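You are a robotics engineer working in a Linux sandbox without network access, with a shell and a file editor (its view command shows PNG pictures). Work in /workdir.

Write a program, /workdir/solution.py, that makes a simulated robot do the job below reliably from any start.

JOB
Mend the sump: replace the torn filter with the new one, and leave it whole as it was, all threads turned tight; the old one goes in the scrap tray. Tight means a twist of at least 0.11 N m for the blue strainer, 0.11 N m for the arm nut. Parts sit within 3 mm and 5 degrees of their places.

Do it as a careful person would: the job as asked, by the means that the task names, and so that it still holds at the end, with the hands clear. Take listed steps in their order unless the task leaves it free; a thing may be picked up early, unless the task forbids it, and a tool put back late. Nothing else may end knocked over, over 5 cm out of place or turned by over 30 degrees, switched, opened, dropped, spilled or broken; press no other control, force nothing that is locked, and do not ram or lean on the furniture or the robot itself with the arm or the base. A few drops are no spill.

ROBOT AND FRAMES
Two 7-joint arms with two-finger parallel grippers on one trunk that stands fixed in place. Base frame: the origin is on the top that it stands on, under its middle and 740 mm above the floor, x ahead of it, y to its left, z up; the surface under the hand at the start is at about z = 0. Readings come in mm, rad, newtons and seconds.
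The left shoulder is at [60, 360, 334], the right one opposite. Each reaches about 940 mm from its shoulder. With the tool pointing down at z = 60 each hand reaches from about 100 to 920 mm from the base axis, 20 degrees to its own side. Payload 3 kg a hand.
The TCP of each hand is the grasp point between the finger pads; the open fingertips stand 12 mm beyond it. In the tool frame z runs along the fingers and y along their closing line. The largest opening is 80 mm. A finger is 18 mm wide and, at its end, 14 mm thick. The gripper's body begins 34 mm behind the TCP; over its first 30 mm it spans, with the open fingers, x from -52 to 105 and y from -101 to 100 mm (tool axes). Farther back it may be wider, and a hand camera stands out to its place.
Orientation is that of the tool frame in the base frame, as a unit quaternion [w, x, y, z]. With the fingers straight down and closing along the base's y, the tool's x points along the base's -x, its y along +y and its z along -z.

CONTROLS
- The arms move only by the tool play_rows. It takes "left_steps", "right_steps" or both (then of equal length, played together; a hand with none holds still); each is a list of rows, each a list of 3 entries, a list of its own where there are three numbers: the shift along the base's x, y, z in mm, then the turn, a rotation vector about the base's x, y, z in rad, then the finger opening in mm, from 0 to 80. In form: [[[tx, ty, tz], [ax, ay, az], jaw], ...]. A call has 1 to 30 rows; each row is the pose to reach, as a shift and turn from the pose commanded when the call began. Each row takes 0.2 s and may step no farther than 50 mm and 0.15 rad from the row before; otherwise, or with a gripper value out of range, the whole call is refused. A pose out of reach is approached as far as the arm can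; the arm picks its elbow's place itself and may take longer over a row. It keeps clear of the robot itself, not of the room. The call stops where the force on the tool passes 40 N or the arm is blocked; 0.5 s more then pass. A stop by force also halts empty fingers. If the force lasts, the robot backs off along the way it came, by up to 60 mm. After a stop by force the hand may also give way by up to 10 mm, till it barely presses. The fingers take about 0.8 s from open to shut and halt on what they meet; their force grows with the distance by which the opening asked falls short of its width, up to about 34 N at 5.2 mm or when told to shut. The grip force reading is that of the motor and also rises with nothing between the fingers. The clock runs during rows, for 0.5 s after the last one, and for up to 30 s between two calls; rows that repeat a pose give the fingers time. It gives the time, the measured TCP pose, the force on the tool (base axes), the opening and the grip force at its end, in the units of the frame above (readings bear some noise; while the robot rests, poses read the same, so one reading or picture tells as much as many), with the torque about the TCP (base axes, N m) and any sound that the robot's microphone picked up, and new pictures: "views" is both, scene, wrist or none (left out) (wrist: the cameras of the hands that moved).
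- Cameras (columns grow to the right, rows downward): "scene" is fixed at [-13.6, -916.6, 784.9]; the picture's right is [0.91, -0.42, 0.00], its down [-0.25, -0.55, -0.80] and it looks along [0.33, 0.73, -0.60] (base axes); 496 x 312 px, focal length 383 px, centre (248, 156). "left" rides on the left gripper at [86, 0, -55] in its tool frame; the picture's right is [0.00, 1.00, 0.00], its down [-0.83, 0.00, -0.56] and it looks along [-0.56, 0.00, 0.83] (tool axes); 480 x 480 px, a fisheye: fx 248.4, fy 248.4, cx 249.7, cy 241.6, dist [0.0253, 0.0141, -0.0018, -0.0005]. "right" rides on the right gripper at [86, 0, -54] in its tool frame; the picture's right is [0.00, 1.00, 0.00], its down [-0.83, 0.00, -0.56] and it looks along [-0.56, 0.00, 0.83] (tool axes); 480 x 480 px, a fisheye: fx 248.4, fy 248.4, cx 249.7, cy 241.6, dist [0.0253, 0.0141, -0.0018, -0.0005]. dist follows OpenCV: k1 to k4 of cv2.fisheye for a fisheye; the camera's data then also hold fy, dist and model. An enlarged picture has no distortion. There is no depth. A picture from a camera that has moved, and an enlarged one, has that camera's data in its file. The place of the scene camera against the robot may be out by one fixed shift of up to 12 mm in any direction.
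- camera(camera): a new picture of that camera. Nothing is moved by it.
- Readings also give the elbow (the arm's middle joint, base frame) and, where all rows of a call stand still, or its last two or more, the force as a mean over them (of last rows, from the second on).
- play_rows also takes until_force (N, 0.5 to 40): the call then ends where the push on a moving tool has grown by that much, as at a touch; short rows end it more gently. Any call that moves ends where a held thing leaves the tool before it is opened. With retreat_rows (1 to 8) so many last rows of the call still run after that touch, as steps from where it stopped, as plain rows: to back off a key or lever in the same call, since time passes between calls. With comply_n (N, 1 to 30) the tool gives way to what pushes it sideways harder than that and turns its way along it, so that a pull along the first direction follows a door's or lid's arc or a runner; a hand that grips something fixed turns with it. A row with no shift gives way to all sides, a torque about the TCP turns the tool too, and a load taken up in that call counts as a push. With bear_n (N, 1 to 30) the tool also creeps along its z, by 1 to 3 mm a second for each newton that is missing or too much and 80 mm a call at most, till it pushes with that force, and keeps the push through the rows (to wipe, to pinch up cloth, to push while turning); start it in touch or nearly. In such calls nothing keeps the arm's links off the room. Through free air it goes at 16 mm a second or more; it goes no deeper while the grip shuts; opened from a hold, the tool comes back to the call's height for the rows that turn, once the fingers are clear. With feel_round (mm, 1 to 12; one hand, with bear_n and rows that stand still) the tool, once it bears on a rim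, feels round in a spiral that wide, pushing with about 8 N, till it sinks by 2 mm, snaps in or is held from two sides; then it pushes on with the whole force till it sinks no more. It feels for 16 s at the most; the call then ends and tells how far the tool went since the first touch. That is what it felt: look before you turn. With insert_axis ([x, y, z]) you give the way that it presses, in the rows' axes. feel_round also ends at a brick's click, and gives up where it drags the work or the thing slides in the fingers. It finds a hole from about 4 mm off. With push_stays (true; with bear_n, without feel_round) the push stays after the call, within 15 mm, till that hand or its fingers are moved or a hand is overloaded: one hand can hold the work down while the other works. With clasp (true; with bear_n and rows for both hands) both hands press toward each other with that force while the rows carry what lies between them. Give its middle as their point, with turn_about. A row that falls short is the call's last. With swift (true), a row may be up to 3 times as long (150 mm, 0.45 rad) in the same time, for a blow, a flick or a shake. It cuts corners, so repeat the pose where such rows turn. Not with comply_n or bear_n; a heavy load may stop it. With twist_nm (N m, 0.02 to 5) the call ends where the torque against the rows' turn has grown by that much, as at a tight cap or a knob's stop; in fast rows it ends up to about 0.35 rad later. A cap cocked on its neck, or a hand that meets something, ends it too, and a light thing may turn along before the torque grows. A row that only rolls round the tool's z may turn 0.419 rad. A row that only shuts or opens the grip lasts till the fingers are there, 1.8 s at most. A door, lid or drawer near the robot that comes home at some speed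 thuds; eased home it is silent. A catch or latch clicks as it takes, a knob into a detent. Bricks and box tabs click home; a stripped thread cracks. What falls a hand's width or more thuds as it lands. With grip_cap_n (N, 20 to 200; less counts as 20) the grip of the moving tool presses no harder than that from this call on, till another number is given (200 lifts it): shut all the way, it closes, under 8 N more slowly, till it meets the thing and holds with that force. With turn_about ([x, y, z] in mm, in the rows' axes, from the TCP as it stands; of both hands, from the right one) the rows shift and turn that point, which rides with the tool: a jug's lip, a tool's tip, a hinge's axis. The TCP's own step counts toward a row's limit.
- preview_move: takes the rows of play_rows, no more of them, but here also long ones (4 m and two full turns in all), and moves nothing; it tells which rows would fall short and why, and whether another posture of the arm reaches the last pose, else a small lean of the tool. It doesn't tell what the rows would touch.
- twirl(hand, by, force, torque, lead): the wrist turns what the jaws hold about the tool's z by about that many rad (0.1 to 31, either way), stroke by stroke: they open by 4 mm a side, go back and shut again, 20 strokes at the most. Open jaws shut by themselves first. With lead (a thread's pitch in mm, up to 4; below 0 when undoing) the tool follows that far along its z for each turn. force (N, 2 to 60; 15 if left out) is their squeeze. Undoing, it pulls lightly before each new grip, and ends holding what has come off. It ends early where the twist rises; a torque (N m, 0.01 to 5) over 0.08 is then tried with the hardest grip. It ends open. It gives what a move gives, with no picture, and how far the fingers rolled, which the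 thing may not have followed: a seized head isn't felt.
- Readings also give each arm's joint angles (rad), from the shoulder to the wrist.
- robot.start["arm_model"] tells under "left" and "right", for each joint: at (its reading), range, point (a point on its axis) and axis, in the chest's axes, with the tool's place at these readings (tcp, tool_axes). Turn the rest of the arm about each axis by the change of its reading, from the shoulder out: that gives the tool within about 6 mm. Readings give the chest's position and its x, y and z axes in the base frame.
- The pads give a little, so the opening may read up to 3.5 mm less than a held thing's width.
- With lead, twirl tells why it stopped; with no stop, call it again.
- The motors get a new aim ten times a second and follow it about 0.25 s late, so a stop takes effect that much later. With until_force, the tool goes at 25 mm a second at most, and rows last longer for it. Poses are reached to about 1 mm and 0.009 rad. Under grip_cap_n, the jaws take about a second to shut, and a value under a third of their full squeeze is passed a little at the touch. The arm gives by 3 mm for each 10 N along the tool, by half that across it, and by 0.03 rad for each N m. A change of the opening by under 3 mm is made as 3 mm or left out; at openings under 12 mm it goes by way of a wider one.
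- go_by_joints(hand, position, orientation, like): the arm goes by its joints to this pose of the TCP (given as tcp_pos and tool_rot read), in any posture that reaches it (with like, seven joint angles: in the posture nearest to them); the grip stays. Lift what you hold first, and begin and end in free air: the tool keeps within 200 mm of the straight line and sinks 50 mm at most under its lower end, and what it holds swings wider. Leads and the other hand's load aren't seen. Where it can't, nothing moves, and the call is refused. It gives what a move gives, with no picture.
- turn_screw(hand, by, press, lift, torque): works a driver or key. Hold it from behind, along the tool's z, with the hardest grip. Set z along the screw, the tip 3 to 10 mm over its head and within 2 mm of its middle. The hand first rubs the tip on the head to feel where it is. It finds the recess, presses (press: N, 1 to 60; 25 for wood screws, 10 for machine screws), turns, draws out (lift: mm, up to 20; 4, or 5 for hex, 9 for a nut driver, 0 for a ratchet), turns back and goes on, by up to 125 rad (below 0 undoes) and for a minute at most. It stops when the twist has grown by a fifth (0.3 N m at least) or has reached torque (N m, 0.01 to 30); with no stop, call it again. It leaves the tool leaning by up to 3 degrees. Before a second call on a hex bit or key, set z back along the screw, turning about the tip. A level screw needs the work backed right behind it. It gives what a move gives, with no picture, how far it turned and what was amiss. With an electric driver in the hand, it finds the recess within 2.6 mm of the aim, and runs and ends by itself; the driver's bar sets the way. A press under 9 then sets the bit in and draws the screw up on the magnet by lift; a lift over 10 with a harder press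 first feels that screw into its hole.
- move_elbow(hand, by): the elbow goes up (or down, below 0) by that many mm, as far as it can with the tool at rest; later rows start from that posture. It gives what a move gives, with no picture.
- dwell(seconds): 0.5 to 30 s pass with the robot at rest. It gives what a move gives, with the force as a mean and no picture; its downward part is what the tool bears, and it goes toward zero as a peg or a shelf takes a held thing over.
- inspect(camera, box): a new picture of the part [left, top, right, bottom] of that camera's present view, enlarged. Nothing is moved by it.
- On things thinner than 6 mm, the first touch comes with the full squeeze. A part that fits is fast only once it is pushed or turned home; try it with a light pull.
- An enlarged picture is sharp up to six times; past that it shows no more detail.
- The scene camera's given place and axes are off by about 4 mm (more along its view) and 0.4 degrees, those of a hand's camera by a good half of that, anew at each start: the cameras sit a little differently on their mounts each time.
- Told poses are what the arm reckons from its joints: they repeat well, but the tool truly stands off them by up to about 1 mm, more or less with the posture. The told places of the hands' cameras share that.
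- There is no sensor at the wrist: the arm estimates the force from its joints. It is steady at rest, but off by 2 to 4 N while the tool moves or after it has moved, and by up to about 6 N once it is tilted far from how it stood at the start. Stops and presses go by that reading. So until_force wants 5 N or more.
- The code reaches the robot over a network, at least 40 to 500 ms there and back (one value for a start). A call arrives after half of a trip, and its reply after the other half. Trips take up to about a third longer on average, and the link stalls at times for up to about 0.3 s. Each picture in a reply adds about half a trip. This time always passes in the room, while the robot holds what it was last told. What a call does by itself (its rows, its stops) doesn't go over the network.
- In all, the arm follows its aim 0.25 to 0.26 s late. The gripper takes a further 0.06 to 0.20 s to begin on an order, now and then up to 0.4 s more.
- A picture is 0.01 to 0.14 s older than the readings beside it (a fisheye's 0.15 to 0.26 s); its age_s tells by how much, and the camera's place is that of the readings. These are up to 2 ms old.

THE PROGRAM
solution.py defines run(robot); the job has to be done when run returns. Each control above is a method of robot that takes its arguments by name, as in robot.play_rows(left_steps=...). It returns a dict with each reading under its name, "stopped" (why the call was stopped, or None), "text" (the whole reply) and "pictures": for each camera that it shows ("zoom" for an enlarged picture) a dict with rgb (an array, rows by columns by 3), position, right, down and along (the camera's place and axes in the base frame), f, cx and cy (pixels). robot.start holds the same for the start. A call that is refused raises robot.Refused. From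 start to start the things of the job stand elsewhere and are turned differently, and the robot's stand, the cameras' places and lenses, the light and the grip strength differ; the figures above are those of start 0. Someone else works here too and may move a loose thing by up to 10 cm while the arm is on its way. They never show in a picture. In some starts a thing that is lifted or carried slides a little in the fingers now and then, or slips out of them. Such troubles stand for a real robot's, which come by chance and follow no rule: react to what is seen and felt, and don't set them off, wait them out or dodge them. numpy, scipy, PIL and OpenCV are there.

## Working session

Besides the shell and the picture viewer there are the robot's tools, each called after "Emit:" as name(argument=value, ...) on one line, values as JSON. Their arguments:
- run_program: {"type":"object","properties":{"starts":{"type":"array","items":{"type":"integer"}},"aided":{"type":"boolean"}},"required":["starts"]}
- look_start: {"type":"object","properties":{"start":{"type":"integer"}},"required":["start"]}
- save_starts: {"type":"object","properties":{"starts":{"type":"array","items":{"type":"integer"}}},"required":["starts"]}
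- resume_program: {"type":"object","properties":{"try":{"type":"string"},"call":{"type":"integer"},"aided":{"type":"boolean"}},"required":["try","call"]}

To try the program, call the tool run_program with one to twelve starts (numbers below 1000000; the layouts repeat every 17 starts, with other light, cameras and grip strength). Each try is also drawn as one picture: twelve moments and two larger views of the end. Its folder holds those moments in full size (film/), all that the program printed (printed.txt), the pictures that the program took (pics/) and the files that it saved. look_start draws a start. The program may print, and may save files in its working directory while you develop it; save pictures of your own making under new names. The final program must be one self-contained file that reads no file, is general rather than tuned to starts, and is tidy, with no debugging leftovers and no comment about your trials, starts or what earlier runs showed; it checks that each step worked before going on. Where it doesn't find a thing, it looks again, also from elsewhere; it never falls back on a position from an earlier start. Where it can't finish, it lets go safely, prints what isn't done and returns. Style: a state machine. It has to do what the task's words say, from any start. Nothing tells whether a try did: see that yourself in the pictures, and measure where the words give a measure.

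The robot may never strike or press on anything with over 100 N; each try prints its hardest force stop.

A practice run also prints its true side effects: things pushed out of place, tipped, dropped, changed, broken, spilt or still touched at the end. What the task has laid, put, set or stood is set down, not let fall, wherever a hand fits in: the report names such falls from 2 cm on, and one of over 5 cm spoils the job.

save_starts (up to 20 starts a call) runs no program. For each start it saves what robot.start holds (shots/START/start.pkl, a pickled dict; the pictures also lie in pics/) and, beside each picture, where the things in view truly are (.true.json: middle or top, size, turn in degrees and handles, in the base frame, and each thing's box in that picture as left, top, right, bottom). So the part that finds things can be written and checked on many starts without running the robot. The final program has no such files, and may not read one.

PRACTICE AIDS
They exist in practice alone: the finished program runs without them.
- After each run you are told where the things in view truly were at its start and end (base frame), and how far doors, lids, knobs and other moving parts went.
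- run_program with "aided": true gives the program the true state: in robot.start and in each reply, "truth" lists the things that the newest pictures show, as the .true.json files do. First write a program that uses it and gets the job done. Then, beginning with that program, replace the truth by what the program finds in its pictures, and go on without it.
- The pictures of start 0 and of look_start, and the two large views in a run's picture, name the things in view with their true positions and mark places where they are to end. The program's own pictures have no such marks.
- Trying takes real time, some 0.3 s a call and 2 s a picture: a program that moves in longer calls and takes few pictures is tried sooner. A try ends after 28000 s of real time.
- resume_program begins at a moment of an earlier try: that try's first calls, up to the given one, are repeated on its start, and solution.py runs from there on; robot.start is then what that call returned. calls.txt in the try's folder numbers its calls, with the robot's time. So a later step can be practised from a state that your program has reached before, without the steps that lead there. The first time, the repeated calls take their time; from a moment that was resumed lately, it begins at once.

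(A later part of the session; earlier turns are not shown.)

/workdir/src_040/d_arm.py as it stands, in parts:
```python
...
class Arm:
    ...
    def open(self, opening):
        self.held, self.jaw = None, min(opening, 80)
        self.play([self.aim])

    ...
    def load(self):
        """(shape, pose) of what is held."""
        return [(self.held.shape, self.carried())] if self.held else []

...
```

Emit:
run_program(starts=[86,87,88,89,90,91,92,94,96,97,98,99], aided=true)

```text
start 86: the program ran to its end; ended at 1260 s after 709 calls; force stops 0; side effects: none; picture: runs/041_start86/film.png
truly, at the start (base frame, mm): filter middle [148.0, -210.0, 29.0], turned 145.0 degrees; steel screen middle [370.0, -100.0, 81.0], turned -90.0 degrees; spray arm middle [370.0, -145.0, 123.0], turned -90.0 degrees; blue strainer middle [370.0, -60.0, 72.0], turned -90.0 degrees; arm nut middle [370.0, -145.0, 146.0], turned -90.0 degrees; scrap tray top [469.0, -356.0, 4.0], turned -59.0 degrees; sump leaflet middle [603.0, 118.0, 133.0], turned -87.0 degrees; scrap tray middle [469.0, -356.0, 14.0], turned -59.0 degrees
truly, at the end (base frame, mm): steel screen middle [370.0, -100.0, 81.0], turned -90.0 degrees; spray arm middle [370.0, -144.0, 123.0], turned -90.0 degrees; blue strainer middle [370.0, -60.0, 72.0], turned -8.0 degrees; arm nut middle [369.0, -104.0, 140.0], turned 11.0 degrees; torn filter middle [470.0, -356.0, 33.0], turned -139.0 degrees; scrap tray top [469.0, -356.0, 4.0], turned -59.0 degrees
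@318 PUT_IN filter: Trouble: the filter slipped in the left hand.
@392 PUT_IN filter: Trouble: the filter slipped in the left hand.
@542 PUT_IN blue strainer: The blue strainer is tight: it bore 0.56 N m.
@551 PUT_IN spray arm: Trouble: there is no clear way for the left hand.
@617 PUT_IN arm nut: Trouble: the arm nut slipped in the right hand.
@627 SET_RIGHT arm nut: Trouble: no hand can get at the arm nut or its place.
@642 SET_RIGHT arm nut: Trouble: no hand can get at the arm nut or its place.
@706 RECOVER : Giving up: can't find the arm nut.
@709 RECOVER : Not in place: arm nut

start 87: the program ran to its end; ended at 1092 s after 600 calls; force stops 1, the hardest at 40 N; side effects: none; picture: runs/041_start87/film.png
truly, at the start (base frame, mm): filter middle [133.0, -210.0, 29.0], turned -41.0 degrees; steel screen middle [370.0, -100.0, 81.0], turned -90.0 degrees; spray arm middle [370.0, -145.0, 123.0], turned -90.0 degrees; blue strainer middle [370.0, -60.0, 72.0], turned -90.0 degrees; arm nut middle [370.0, -145.0, 146.0], turned -90.0 degrees; scrap tray top [262.0, -428.0, 4.0], turned 10.0 degrees; sump leaflet middle [590.0, 130.0, 133.0], turned -78.0 degrees; scrap tray middle [262.0, -428.0, 14.0], turned 10.0 degrees
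truly, at the end (base frame, mm): steel screen middle [370.0, -100.0, 81.0], turned -90.0 degrees; spray arm middle [370.0, -144.0, 123.0], turned -90.0 degrees; blue strainer middle [370.0, -60.0, 72.0], turned -86.0 degrees; arm nut middle [370.0, -145.0, 146.0], turned 76.0 degrees; torn filter middle [261.0, -429.0, 33.0], turned 155.0 degrees; scrap tray top [262.0, -428.0, 4.0], turned 10.0 degrees; sump leaflet middle [590.0, 130.0, 133.0], turned -78.0 degrees
@134 TAKE_OFF arm nut: Trouble: the arm nut slipped in the left hand.
@218 TAKE_OFF steel screen: Trouble: the steel screen slipped in the right hand.
@346 PUT_IN filter: Trouble: the filter slipped in the left hand.
@455 PUT_IN blue strainer: The blue strainer is tight: it bore 0.70 N m.
@578 PUT_IN arm nut: The arm nut is tight: it bore 0.19 N m.
@600 CHECK : The sump is mended.

start 88: the program ran to its end; ended at 750 s after 461 calls; force stops 1, the hardest at 40 N; side effects: none; picture: runs/041_start88/film.png
truly, at the start (base frame, mm): filter middle [245.0, -350.0, 29.0], turned 87.0 degrees; steel screen middle [370.0, -150.0, 81.0], turned -90.0 degrees; spray arm middle [370.0, -195.0, 123.0], turned -90.0 degrees; blue strainer middle [370.0, -110.0, 72.0], turned -90.0 degrees; arm nut middle [370.0, -195.0, 146.0], turned -90.0 degrees; scrap tray top [523.0, -362.0, 4.0], turned -125.0 degrees; scrap tray middle [523.0, -362.0, 14.0], turned -125.0 degrees; sump leaflet middle [586.0, 138.0, 133.0], turned -90.0 degrees
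truly, at the end (base frame, mm): steel screen middle [371.0, -149.0, 81.0], turned -90.0 degrees; spray arm middle [131.0, -189.0, 20.0], turned -81.0 degrees; blue strainer middle [370.0, -110.0, 72.0], turned 139.0 degrees; arm nut middle [325.0, -72.0, 88.0], turned -74.0 degrees; torn filter middle [522.0, -364.0, 33.0], turned -158.0 degrees; scrap tray top [523.0, -362.0, 4.0], turned -125.0 degrees
@134 TAKE_OFF arm nut: Trouble: the arm nut slipped in the left hand.
@169 TAKE_OFF spray arm: Trouble: the spray arm slipped in the left hand.
@200 TAKE_OFF blue strainer: Trouble: the blue strainer slipped in the left hand.
@436 PUT_IN blue strainer: The blue strainer is tight: it bore 0.43 N m.
@441 TURN_OVER spray arm: Trouble: no hand can get at the spray arm or its place.
@446 TURN_OVER spray arm: Trouble: no hand can get at the spray arm or its place.
@458 RECOVER : Giving up: can't find the spray arm.
@461 RECOVER : Not in place: spray arm, arm nut

start 89: the program ran to its end; ended at 961 s after 522 calls; force stops 0; side effects: none; picture: runs/041_start89/film.png
truly, at the start (base frame, mm): filter middle [279.0, -256.0, 29.0], turned -67.0 degrees; steel screen middle [320.0, -50.0, 81.0], turned -90.0 degrees; spray arm middle [320.0, -95.0, 123.0], turned -90.0 degrees; blue strainer middle [320.0, -10.0, 72.0], turned -90.0 degrees; arm nut middle [320.0, -95.0, 146.0], turned -90.0 degrees; scrap tray top [506.0, -351.0, 4.0], turned -92.0 degrees; sump leaflet middle [582.0, 182.0, 133.0], turned -87.0 degrees; scrap tray middle [506.0, -351.0, 14.0], turned -92.0 degrees
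truly, at the end (base frame, mm): 
@134 TAKE_OFF arm nut: Trouble: the arm nut slipped in the left hand.
@153 TAKE_OFF spray arm: Trouble: the spray arm slipped in the right hand.
@290 PUT_IN filter: Trouble: the filter slipped in the left hand.
@445 PUT_IN blue strainer: The blue strainer is tight: it bore 0.49 N m.
@502 SET_RIGHT arm nut: Trouble: no hand can get at the arm nut or its place.
@507 SET_RIGHT arm nut: Trouble: no hand can get at the arm nut or its place.
@519 RECOVER : Giving up: can't find the arm nut.
@522 RECOVER : Not in place: arm nut

start 90: the program ran to its end; ended at 1215 s after 616 calls; force stops 0; side effects: none; picture: runs/041_start90/film.png
truly, at the start (base frame, mm): filter middle [416.0, -254.0, 29.0], turned 156.0 degrees; steel screen middle [320.0, -50.0, 81.0], turned -90.0 degrees; spray arm middle [320.0, -95.0, 123.0], turned -90.0 degrees; blue strainer middle [320.0, -10.0, 72.0], turned -90.0 degrees; arm nut middle [320.0, -95.0, 146.0], turned -90.0 degrees; scrap tray top [298.0, -420.0, 4.0], turned -121.0 degrees; sump leaflet middle [585.0, 210.0, 133.0], turned -88.0 degrees; scrap tray middle [298.0, -420.0, 14.0], turned -121.0 degrees
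truly, at the end (base frame, mm): steel screen middle [321.0, -50.0, 81.0], turned -90.0 degrees; spray arm middle [320.0, -94.0, 123.0], turned -90.0 degrees; blue strainer middle [320.0, -10.0, 72.0], turned -96.0 degrees; arm nut middle [315.0, -6.0, 138.0], turned -12.0 degrees; torn filter middle [298.0, -422.0, 33.0], turned -114.0 degrees; scrap tray top [298.0, -420.0, 4.0], turned -121.0 degrees
@138 TAKE_OFF arm nut: Trouble: the arm nut slipped in the right hand.
@148 SET_RIGHT arm nut: Trouble: no hand can get at the arm nut or its place.
@226 TAKE_OFF steel screen: Trouble: the steel screen slipped in the right hand.
@328 PUT_IN filter: Trouble: the filter slipped in the left hand.
@480 PUT_IN blue strainer: The blue strainer is tight: it bore 0.40 N m.
@514 SET_RIGHT arm nut: Trouble: the arm nut isn't where it was.
@542 SET_RIGHT arm nut: Trouble: no hand can get at the arm nut or its place.
@613 RECOVER : Giving up: can't find the arm nut.
@616 RECOVER : Not in place: arm nut

start 91: the program ran to its end; ended at 629 s after 300 calls; force stops 0; side effects: none; picture: runs/041_start91/film.png
truly, at the start (base frame, mm): filter middle [254.0, -283.0, 29.0], turned -134.0 degrees; steel screen middle [320.0, -50.0, 81.0], turned -90.0 degrees; spray arm middle [320.0, -95.0, 123.0], turned -90.0 degrees; blue strainer middle [320.0, -10.0, 72.0], turned -90.0 degrees; arm nut middle [320.0, -95.0, 146.0], turned -90.0 degrees; scrap tray top [407.0, -386.0, 4.0], turned -61.0 degrees; scrap tray middle [407.0, -386.0, 14.0], turned -61.0 degrees; sump leaflet middle [526.0, 269.0, 133.0], turned -91.0 degrees
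truly, at the end (base frame, mm): filter middle [254.0, -283.0, 29.0], turned -134.0 degrees; steel screen middle [349.0, -590.0, 11.0], turned 180.0 degrees; spray arm middle [570.0, -371.0, 11.0], turned -90.0 degrees; blue strainer middle [330.0, 170.0, 25.0], turned -81.0 degrees; arm nut middle [469.0, -230.0, 11.0], turned -78.0 degrees; torn filter middle [317.0, -9.0, 61.0], turned -23.0 degrees; scrap tray top [407.0, -386.0, 4.0], turned -61.0 degrees
@242 SCRAP torn filter: Trouble: the torn filter slipped in the left hand.
@252 SET_RIGHT torn filter: Trouble: no hand can get at the torn filter or its place.
@261 SET_RIGHT torn filter: Trouble: no hand can get at the torn filter or its place.
@297 RECOVER : Giving up: can't find the torn filter.
@300 RECOVER : Not in place: torn filter, filter, steel screen, blue strainer, spray arm, arm nut

start 92: the program ran to its end; ended at 1528 s after 716 calls; force stops 0; side effects: dw torn was dropped, not set down; picture: runs/041_start92/film.png
truly, at the start (base frame, mm): filter middle [235.0, -485.0, 29.0], turned 67.0 degrees; steel screen middle [370.0, -200.0, 81.0], turned -90.0 degrees; spray arm middle [370.0, -245.0, 123.0], turned -90.0 degrees; blue strainer middle [370.0, -160.0, 72.0], turned -90.0 degrees; arm nut middle [370.0, -245.0, 146.0], turned -90.0 degrees; scrap tray top [479.0, -492.0, 4.0], turned -106.0 degrees; scrap tray middle [479.0, -492.0, 14.0], turned -106.0 degrees; sump leaflet middle [577.0, 149.0, 133.0], turned -72.0 degrees
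truly, at the end (base frame, mm): steel screen middle [370.0, -200.0, 81.0], turned -90.0 degrees; spray arm middle [370.0, -246.0, 123.0], turned -90.0 degrees; blue strainer middle [370.0, -160.0, 72.0], turned -7.0 degrees; arm nut middle [370.0, -245.0, 146.0], turned 3.0 degrees; torn filter middle [492.0, -529.0, 28.0], turned 53.0 degrees; scrap tray top [486.0, -510.0, 4.0], turned -106.0 degrees; sump leaflet middle [577.0, 149.0, 133.0], turned -72.0 degrees
@259 SCRAP torn filter: Trouble: the torn filter slipped in the right hand.
@333 PUT_IN steel screen: Trouble: the steel screen slipped in the right hand.
@355 SET_RIGHT steel screen: Trouble: the steel screen slipped in the right hand.
@485 PUT_IN blue strainer: Trouble: the blue strainer doesn't lie as it seemed to.
@577 PUT_IN blue strainer: The blue strainer is tight: it bore 0.47 N m.
@694 PUT_IN arm nut: The arm nut is tight: it bore 0.48 N m.
@716 CHECK : The sump is mended.

start 94: the program ran to its end; ended at 1198 s after 696 calls; force stops 0; side effects: none; picture: runs/041_start94/film.png
truly, at the start (base frame, mm): filter middle [307.0, -406.0, 29.0], turned 92.0 degrees; steel screen middle [320.0, -50.0, 81.0], turned -90.0 degrees; spray arm middle [320.0, -95.0, 123.0], turned -90.0 degrees; blue strainer middle [320.0, -10.0, 72.0], turned -90.0 degrees; arm nut middle [320.0, -95.0, 146.0], turned -90.0 degrees; scrap tray top [478.0, -289.0, 4.0], turned -94.0 degrees; sump leaflet middle [550.0, 148.0, 133.0], turned -84.0 degrees; scrap tray middle [478.0, -289.0, 14.0], turned -94.0 degrees
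truly, at the end (base frame, mm): steel screen middle [321.0, -50.0, 81.0], turned -90.0 degrees; spray arm middle [320.0, -94.0, 123.0], turned 90.0 degrees; blue strainer middle [320.0, -10.0, 72.0], turned -7.0 degrees; arm nut middle [320.0, -95.0, 146.0], turned 58.0 degrees; torn filter middle [477.0, -290.0, 33.0], turned 5.0 degrees; scrap tray top [478.0, -289.0, 4.0], turned -94.0 degrees; sump leaflet middle [550.0, 148.0, 133.0], turned -84.0 degrees; scrap tray middle [478.0, -289.0, 14.0], turned -94.0 degrees
@155 TAKE_OFF spray arm: Trouble: the spray arm slipped in the right hand.
@325 PUT_IN filter: Trouble: the filter slipped in the left hand.
@397 PUT_IN filter: Trouble: the filter slipped in the left hand.
@516 PUT_IN blue strainer: The blue strainer is tight: it bore 0.54 N m.
@674 PUT_IN arm nut: The arm nut is tight: it bore 0.37 N m.
@696 CHECK : The sump is mended.

start 96: the program ran to its end; ended at 669 s after 322 calls; force stops 0; side effects: dw torn was dropped, not set down; picture: runs/041_start96/film.png
truly, at the start (base frame, mm): filter middle [80.0, -187.0, 29.0], turned -116.0 degrees; steel screen middle [320.0, -50.0, 81.0], turned -90.0 degrees; spray arm middle [320.0, -95.0, 123.0], turned -90.0 degrees; blue strainer middle [320.0, -10.0, 72.0], turned -90.0 degrees; arm nut middle [320.0, -95.0, 146.0], turned -90.0 degrees; scrap tray top [391.0, -289.0, 4.0], turned 62.0 degrees; sump leaflet middle [513.0, 285.0, 133.0], turned -86.0 degrees
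truly, at the end (base frame, mm): filter middle [80.0, -187.0, 29.0], turned -116.0 degrees; steel screen middle [351.0, -551.0, 11.0], turned -75.0 degrees; spray arm middle [550.0, -331.0, 11.0], turned -120.0 degrees; blue strainer middle [330.0, 150.0, 25.0], turned -68.0 degrees; arm nut middle [657.0, -123.0, 11.0], turned -19.0 degrees; torn filter middle [312.0, -2.0, 66.0], turned 73.0 degrees; scrap tray top [391.0, -289.0, 4.0], turned 62.0 degrees
@134 TAKE_OFF arm nut: Trouble: the arm nut slipped in the left hand.
@218 TAKE_OFF steel screen: Trouble: the steel screen slipped in the right hand.
@265 SCRAP torn filter: Trouble: the torn filter slipped in the left hand.
@274 SET_RIGHT torn filter: Trouble: no hand can get at the torn filter or its place.
@283 SET_RIGHT torn filter: Trouble: no hand can get at the torn filter or its place.
@319 RECOVER : Giving up: can't find the torn filter.
@322 RECOVER : Not in place: torn filter, filter, steel screen, blue strainer, spray arm, arm nut

start 97: the program ran to its end; ended at 797 s after 474 calls; force stops 0; side effects: none; picture: runs/041_start97/film.png
truly, at the start (base frame, mm): filter middle [136.0, -113.0, 29.0], turned 167.0 degrees; steel screen middle [320.0, -50.0, 81.0], turned -90.0 degrees; spray arm middle [320.0, -95.0, 123.0], turned -90.0 degrees; blue strainer middle [320.0, -10.0, 72.0], turned -90.0 degrees; arm nut middle [320.0, -95.0, 146.0], turned -90.0 degrees; scrap tray top [256.0, -371.0, 4.0], turned -87.0 degrees; sump leaflet middle [548.0, 231.0, 133.0], turned -86.0 degrees; scrap tray middle [256.0, -371.0, 14.0], turned -87.0 degrees
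truly, at the end (base frame, mm): steel screen middle [321.0, -50.0, 81.0], turned -90.0 degrees; spray arm middle [441.0, 72.0, 11.0], turned -82.0 degrees; blue strainer middle [320.0, -10.0, 72.0], turned -8.0 degrees; arm nut middle [430.0, -250.0, 11.0], turned -133.0 degrees; torn filter middle [263.0, -372.0, 33.0], turned -167.0 degrees; scrap tray top [256.0, -371.0, 4.0], turned -87.0 degrees
@427 PUT_IN blue strainer: The blue strainer is tight: it bore 0.73 N m.
@452 PUT_IN spray arm: Trouble: the spray arm slipped in the right hand.
@456 TURN_OVER spray arm: Trouble: no hand can get at the spray arm or its place.
@459 TURN_OVER spray arm: Trouble: no hand can get at the spray arm or its place.
@471 RECOVER : Giving up: can't find the spray arm.
@474 RECOVER : Not in place: spray arm, arm nut

start 98: the program ran to its end; ended at 893 s after 440 calls; force stops 0; side effects: none; picture: runs/041_start98/film.png
truly, at the start (base frame, mm): filter middle [192.0, -229.0, 29.0], turned 29.0 degrees; steel screen middle [370.0, -200.0, 81.0], turned -90.0 degrees; spray arm middle [370.0, -245.0, 123.0], turned -90.0 degrees; blue strainer middle [370.0, -160.0, 72.0], turned -90.0 degrees; arm nut middle [370.0, -245.0, 146.0], turned -90.0 degrees; scrap tray top [302.0, -497.0, 4.0], turned 158.0 degrees; sump leaflet middle [602.0, 72.0, 133.0], turned -98.0 degrees; scrap tray middle [302.0, -497.0, 14.0], turned 158.0 degrees
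truly, at the end (base frame, mm): filter middle [192.0, -229.0, 29.0], turned 29.0 degrees; steel screen middle [658.0, -273.0, 10.0], turned -99.0 degrees; spray arm middle [230.0, 31.0, 11.0], turned -120.0 degrees; blue strainer middle [410.0, 150.0, 25.0], turned 180.0 degrees; arm nut middle [67.0, -248.0, 16.0], turned 43.0 degrees; torn filter middle [370.0, -160.0, 41.0], turned -90.0 degrees; scrap tray top [302.0, -497.0, 4.0], turned 158.0 degrees
@134 TAKE_OFF arm nut: Trouble: the arm nut slipped in the left hand.
@209 TAKE_OFF steel screen: Trouble: the steel screen slipped in the right hand.
@261 TURN_OVER steel screen: Trouble: no hand can get at the steel screen or its place.
@330 SET_RIGHT steel screen: Trouble: the fingers didn't get hold of the steel screen.
@343 TURN_OVER steel screen: Trouble: the steel screen isn't where it was.
@361 TURN_OVER steel screen: Trouble: the fingers didn't get hold of the steel screen.
@371 TURN_OVER steel screen: Trouble: no hand can get at the steel screen or its place.
@437 RECOVER : Giving up: can't find the steel screen.
@440 RECOVER : Not in place: torn filter, filter, steel screen, blue strainer, spray arm, arm nut

start 99: the program ran to its end; ended at 1670 s after 832 calls; force stops 1, the hardest at 40 N; side effects: none; picture: runs/041_start99/film.png
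truly, at the start (base frame, mm): filter middle [316.0, -443.0, 29.0], turned 9.0 degrees; steel screen middle [320.0, -250.0, 81.0], turned -90.0 degrees; spray arm middle [320.0, -295.0, 123.0], turned -90.0 degrees; blue strainer middle [320.0, -210.0, 72.0], turned -90.0 degrees; arm nut middle [320.0, -295.0, 146.0], turned -90.0 degrees; scrap tray top [176.0, -617.0, 4.0], turned 42.0 degrees; sump leaflet middle [579.0, -5.0, 133.0], turned -89.0 degrees
truly, at the end (base frame, mm): steel screen middle [320.0, -251.0, 81.0], turned -90.0 degrees; spray arm middle [320.0, -296.0, 123.0], turned -90.0 degrees; blue strainer middle [320.0, -210.0, 72.0], turned -154.0 degrees; arm nut middle [320.0, -295.0, 146.0], turned -3.0 degrees; torn filter middle [177.0, -615.0, 33.0], turned 48.0 degrees; scrap tray top [176.0, -617.0, 4.0], turned 42.0 degrees
@184 TAKE_OFF blue strainer: Trouble: the blue strainer slipped in the left hand.
@278 PUT_IN filter: Trouble: the filter slipped in the right hand.
@464 PUT_IN blue strainer: Trouble: the blue strainer slipped in the left hand.
@686 PUT_IN blue strainer: The blue strainer is tight: it bore 0.57 N m.
@806 PUT_IN arm nut: The arm nut is tight: it bore 0.58 N m.
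@832 CHECK : The sump is mended.
```

```bash
cd /workdir; for s in 86 88 89 90 91 96 97 98; do echo "== $s"; grep "INJECTED\|examine \[.*True\|no hand" runs/041_start$s/log.txt | tail -5 | sed 's/^\[\([ 0-9]*\) .\{5,7\}\]/\1/' | cut -c1-190; done; cat > t9.py <<'E'
import sys,pickle,cv2,numpy as np,glob
ims=[]
for a in sys.argv[1:]:
    run,n=a.split(':'); fs=sorted(glob.glob(f'runs/{run}/v*.pkl')); f=[x for x in fs if int(x[-7:-4])<=int(n)][-1]
    im=pickle.load(open(f,'rb'))['picture']['rgb'][:420,:,::-1].copy(); cv2.putText(im,run[4:]+' '+f[-7:-4],(5,16),0,0.55,(0,255,255),1); ims.append(im)
while len(ims)%3: ims.append(ims[0]*0)
cv2.imwrite('t.png',np.vstack([np.hstack(ims[k:k+3]) for k in range(0,len(ims),3)]))
E
python3 t9.py 041_start86:627 041_start88:441 041_start89:502 041_start90:542 041_start91:252 041_start96:274 041_start97:456 041_start98:261 041_start98:343
```

```text
== 86
672 PRINT Trouble: no hand can get at the arm nut or its place.
689   examine [arm nut:(57.5 -282.2 15.3 y30.8 l90.0), (57.5 -282.2 15.3 y30.8 l90.0)] -> True 0.0s TRUE [369.0, -104.0, 140.0] y11.0 t0 [129.0, 150.0]
689 PRINT Trouble: no hand can get at the arm nut or its place.
706   examine [arm nut:(57.7 -276.4 15.4 y-13.7 l90.0), (57.7 -276.4 15.4 y-13.7 l90.0)] -> True 0.0s TRUE [369.0, -104.0, 140.0] y11.0 t0 [129.0, 150.0]
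706 PRINT Trouble: no hand can get at the arm nut or its place.
== 88
452  PRINT Trouble: no hand can get at the spray arm or its place.
455    examine [spray arm:(142.9 -186.3 20.6 y-171.7 l90.0), (142.9 -186.2 20.6 y-171.7 l90.0)] -> True 0.5s TRUE [131.0, -189.0, 20.0] y-81.0 t90 [0.0, 40.0]
455  PRINT Trouble: no hand can get at the spray arm or its place.
458    examine [spray arm:(142.9 -186.4 20.6 y-171.7 l90.0), (142.9 -186.3 20.6 y-171.7 l90.0)] -> True 0.6s TRUE [131.0, -189.0, 20.0] y-81.0 t90 [0.0, 40.0]
458  PRINT Trouble: no hand can get at the spray arm or its place.
== 89
513  PRINT Trouble: no hand can get at the arm nut or its place.
516    examine [arm nut:(660.5 -118.3 20.6 y8.5 l180.0), (660.5 -118.3 20.6 y8.5 l180.0)] -> True 0.0s 
516  PRINT Trouble: no hand can get at the arm nut or its place.
519    examine [arm nut:(660.5 -118.3 20.6 y8.8 l180.0), (660.5 -118.3 20.6 y8.8 l180.0)] -> True 0.0s 
519  PRINT Trouble: no hand can get at the arm nut or its place.
== 90
581 PRINT Trouble: no hand can get at the arm nut or its place.
598   examine [arm nut:(56.1 -275.6 15.4 y-22.3 l90.0), (56.1 -275.6 15.4 y-22.3 l90.0)] -> True 0.0s TRUE [315.0, -6.0, 138.0] y-12.0 t3 [126.0, 149.0]
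598 PRINT Trouble: no hand can get at the arm nut or its place.
613   examine [arm nut:(53.2 -280.7 15.3 y19.4 l90.0), (53.2 -280.7 15.3 y19.4 l90.0)] -> True 0.0s TRUE [315.0, -6.0, 138.0] y-12.0 t3 [126.0, 149.0]
613 PRINT Trouble: no hand can get at the arm nut or its place.
== 91
279  PRINT Trouble: no hand can get at the torn filter or its place.
288    examine [torn filter:(336.8 -8.4 39.6 y158.3 l46.4), (336.2 -8.6 40.2 y164.2 l45.7)] -> True 17.3s TRUE [317.0, -9.0, 61.0] y-23.0 t46 [20.0, 103.0]
288  PRINT Trouble: no hand can get at the torn filter or its place.
297    examine [torn filter:(337.2 -8.6 40.2 y160.6 l47.0), (336.8 -8.4 39.6 y158.3 l46.4)] -> True 18.2s TRUE [317.0, -9.0, 61.0] y-23.0 t46 [20.0, 103.0]
297  PRINT Trouble: no hand can get at the torn filter or its place.
== 96
301  PRINT Trouble: no hand can get at the torn filter or its place.
310    examine [torn filter:(327.0 -19.1 50.6 y136.0 l59.5), (326.8 -19.3 50.2 y122.0 l59.0)] -> True 18.3s TRUE [312.0, -2.0, 66.0] y73.0 t120 [23.0, 110.0]
310  PRINT Trouble: no hand can get at the torn filter or its place.
319    examine [torn filter:(327.1 -19.3 50.4 y123.2 l59.7), (327.0 -19.1 50.6 y136.0 l59.5)] -> True 19.0s TRUE [312.0, -2.0, 66.0] y73.0 t120 [23.0, 110.0]
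319  PRINT Trouble: no hand can get at the torn filter or its place.
== 97
465  PRINT Trouble: no hand can get at the spray arm or its place.
468    examine [spray arm:(442.4 72.6 21.5 y-171.7 l180.0), (442.4 72.6 21.5 y-171.8 l180.0)] -> True 0.5s TRUE [441.0, 72.0, 11.0] y-82.0 t180 [0.0, 22.0]
468  PRINT Trouble: no hand can get at the spray arm or its place.
471    examine [spray arm:(442.4 72.6 21.5 y-171.7 l180.0), (442.4 72.6 21.5 y-171.7 l180.0)] -> True 0.5s TRUE [441.0, 72.0, 11.0] y-82.0 t180 [0.0, 22.0]
471  PRINT Trouble: no hand can get at the spray arm or its place.
== 98
340    examine [steel screen:(367.3 -204.3 92.4 y-179.9 l178.5), (369.7 -200.8 76.3 y-180.0 l0.6)] -> True 18.7s TRUE [658.0, -273.0, 10.0] y-99.0 t169 [-18.0, 38.0]
352    examine [steel screen:(367.3 -200.5 94.3 y0.1 l179.5), (367.3 -204.3 92.4 y-179.9 l178.5)] -> True 18.9s TRUE [658.0, -273.0, 10.0] y-99.0 t169 [-18.0, 38.0]
371    examine [steel screen:(378.6 -201.2 77.6 y0.1 l176.4), (367.3 -199.1 94.2 y-0.0 l179.5)] -> True 19.0s TRUE [658.0, -273.0, 10.0] y-99.0 t169 [-18.0, 38.0]
371  PRINT Trouble: no hand can get at the steel screen or its place.
423    examine [steel screen:(371.2 -199.5 75.7 y-0.2 l1.6), (378.6 -201.2 77.6 y0.1 l176.4), 0.56] -> True 21.4s TRUE [658.0, -273.0, 10.0] y-99.0 t169 [-18.0, 38.0]
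```

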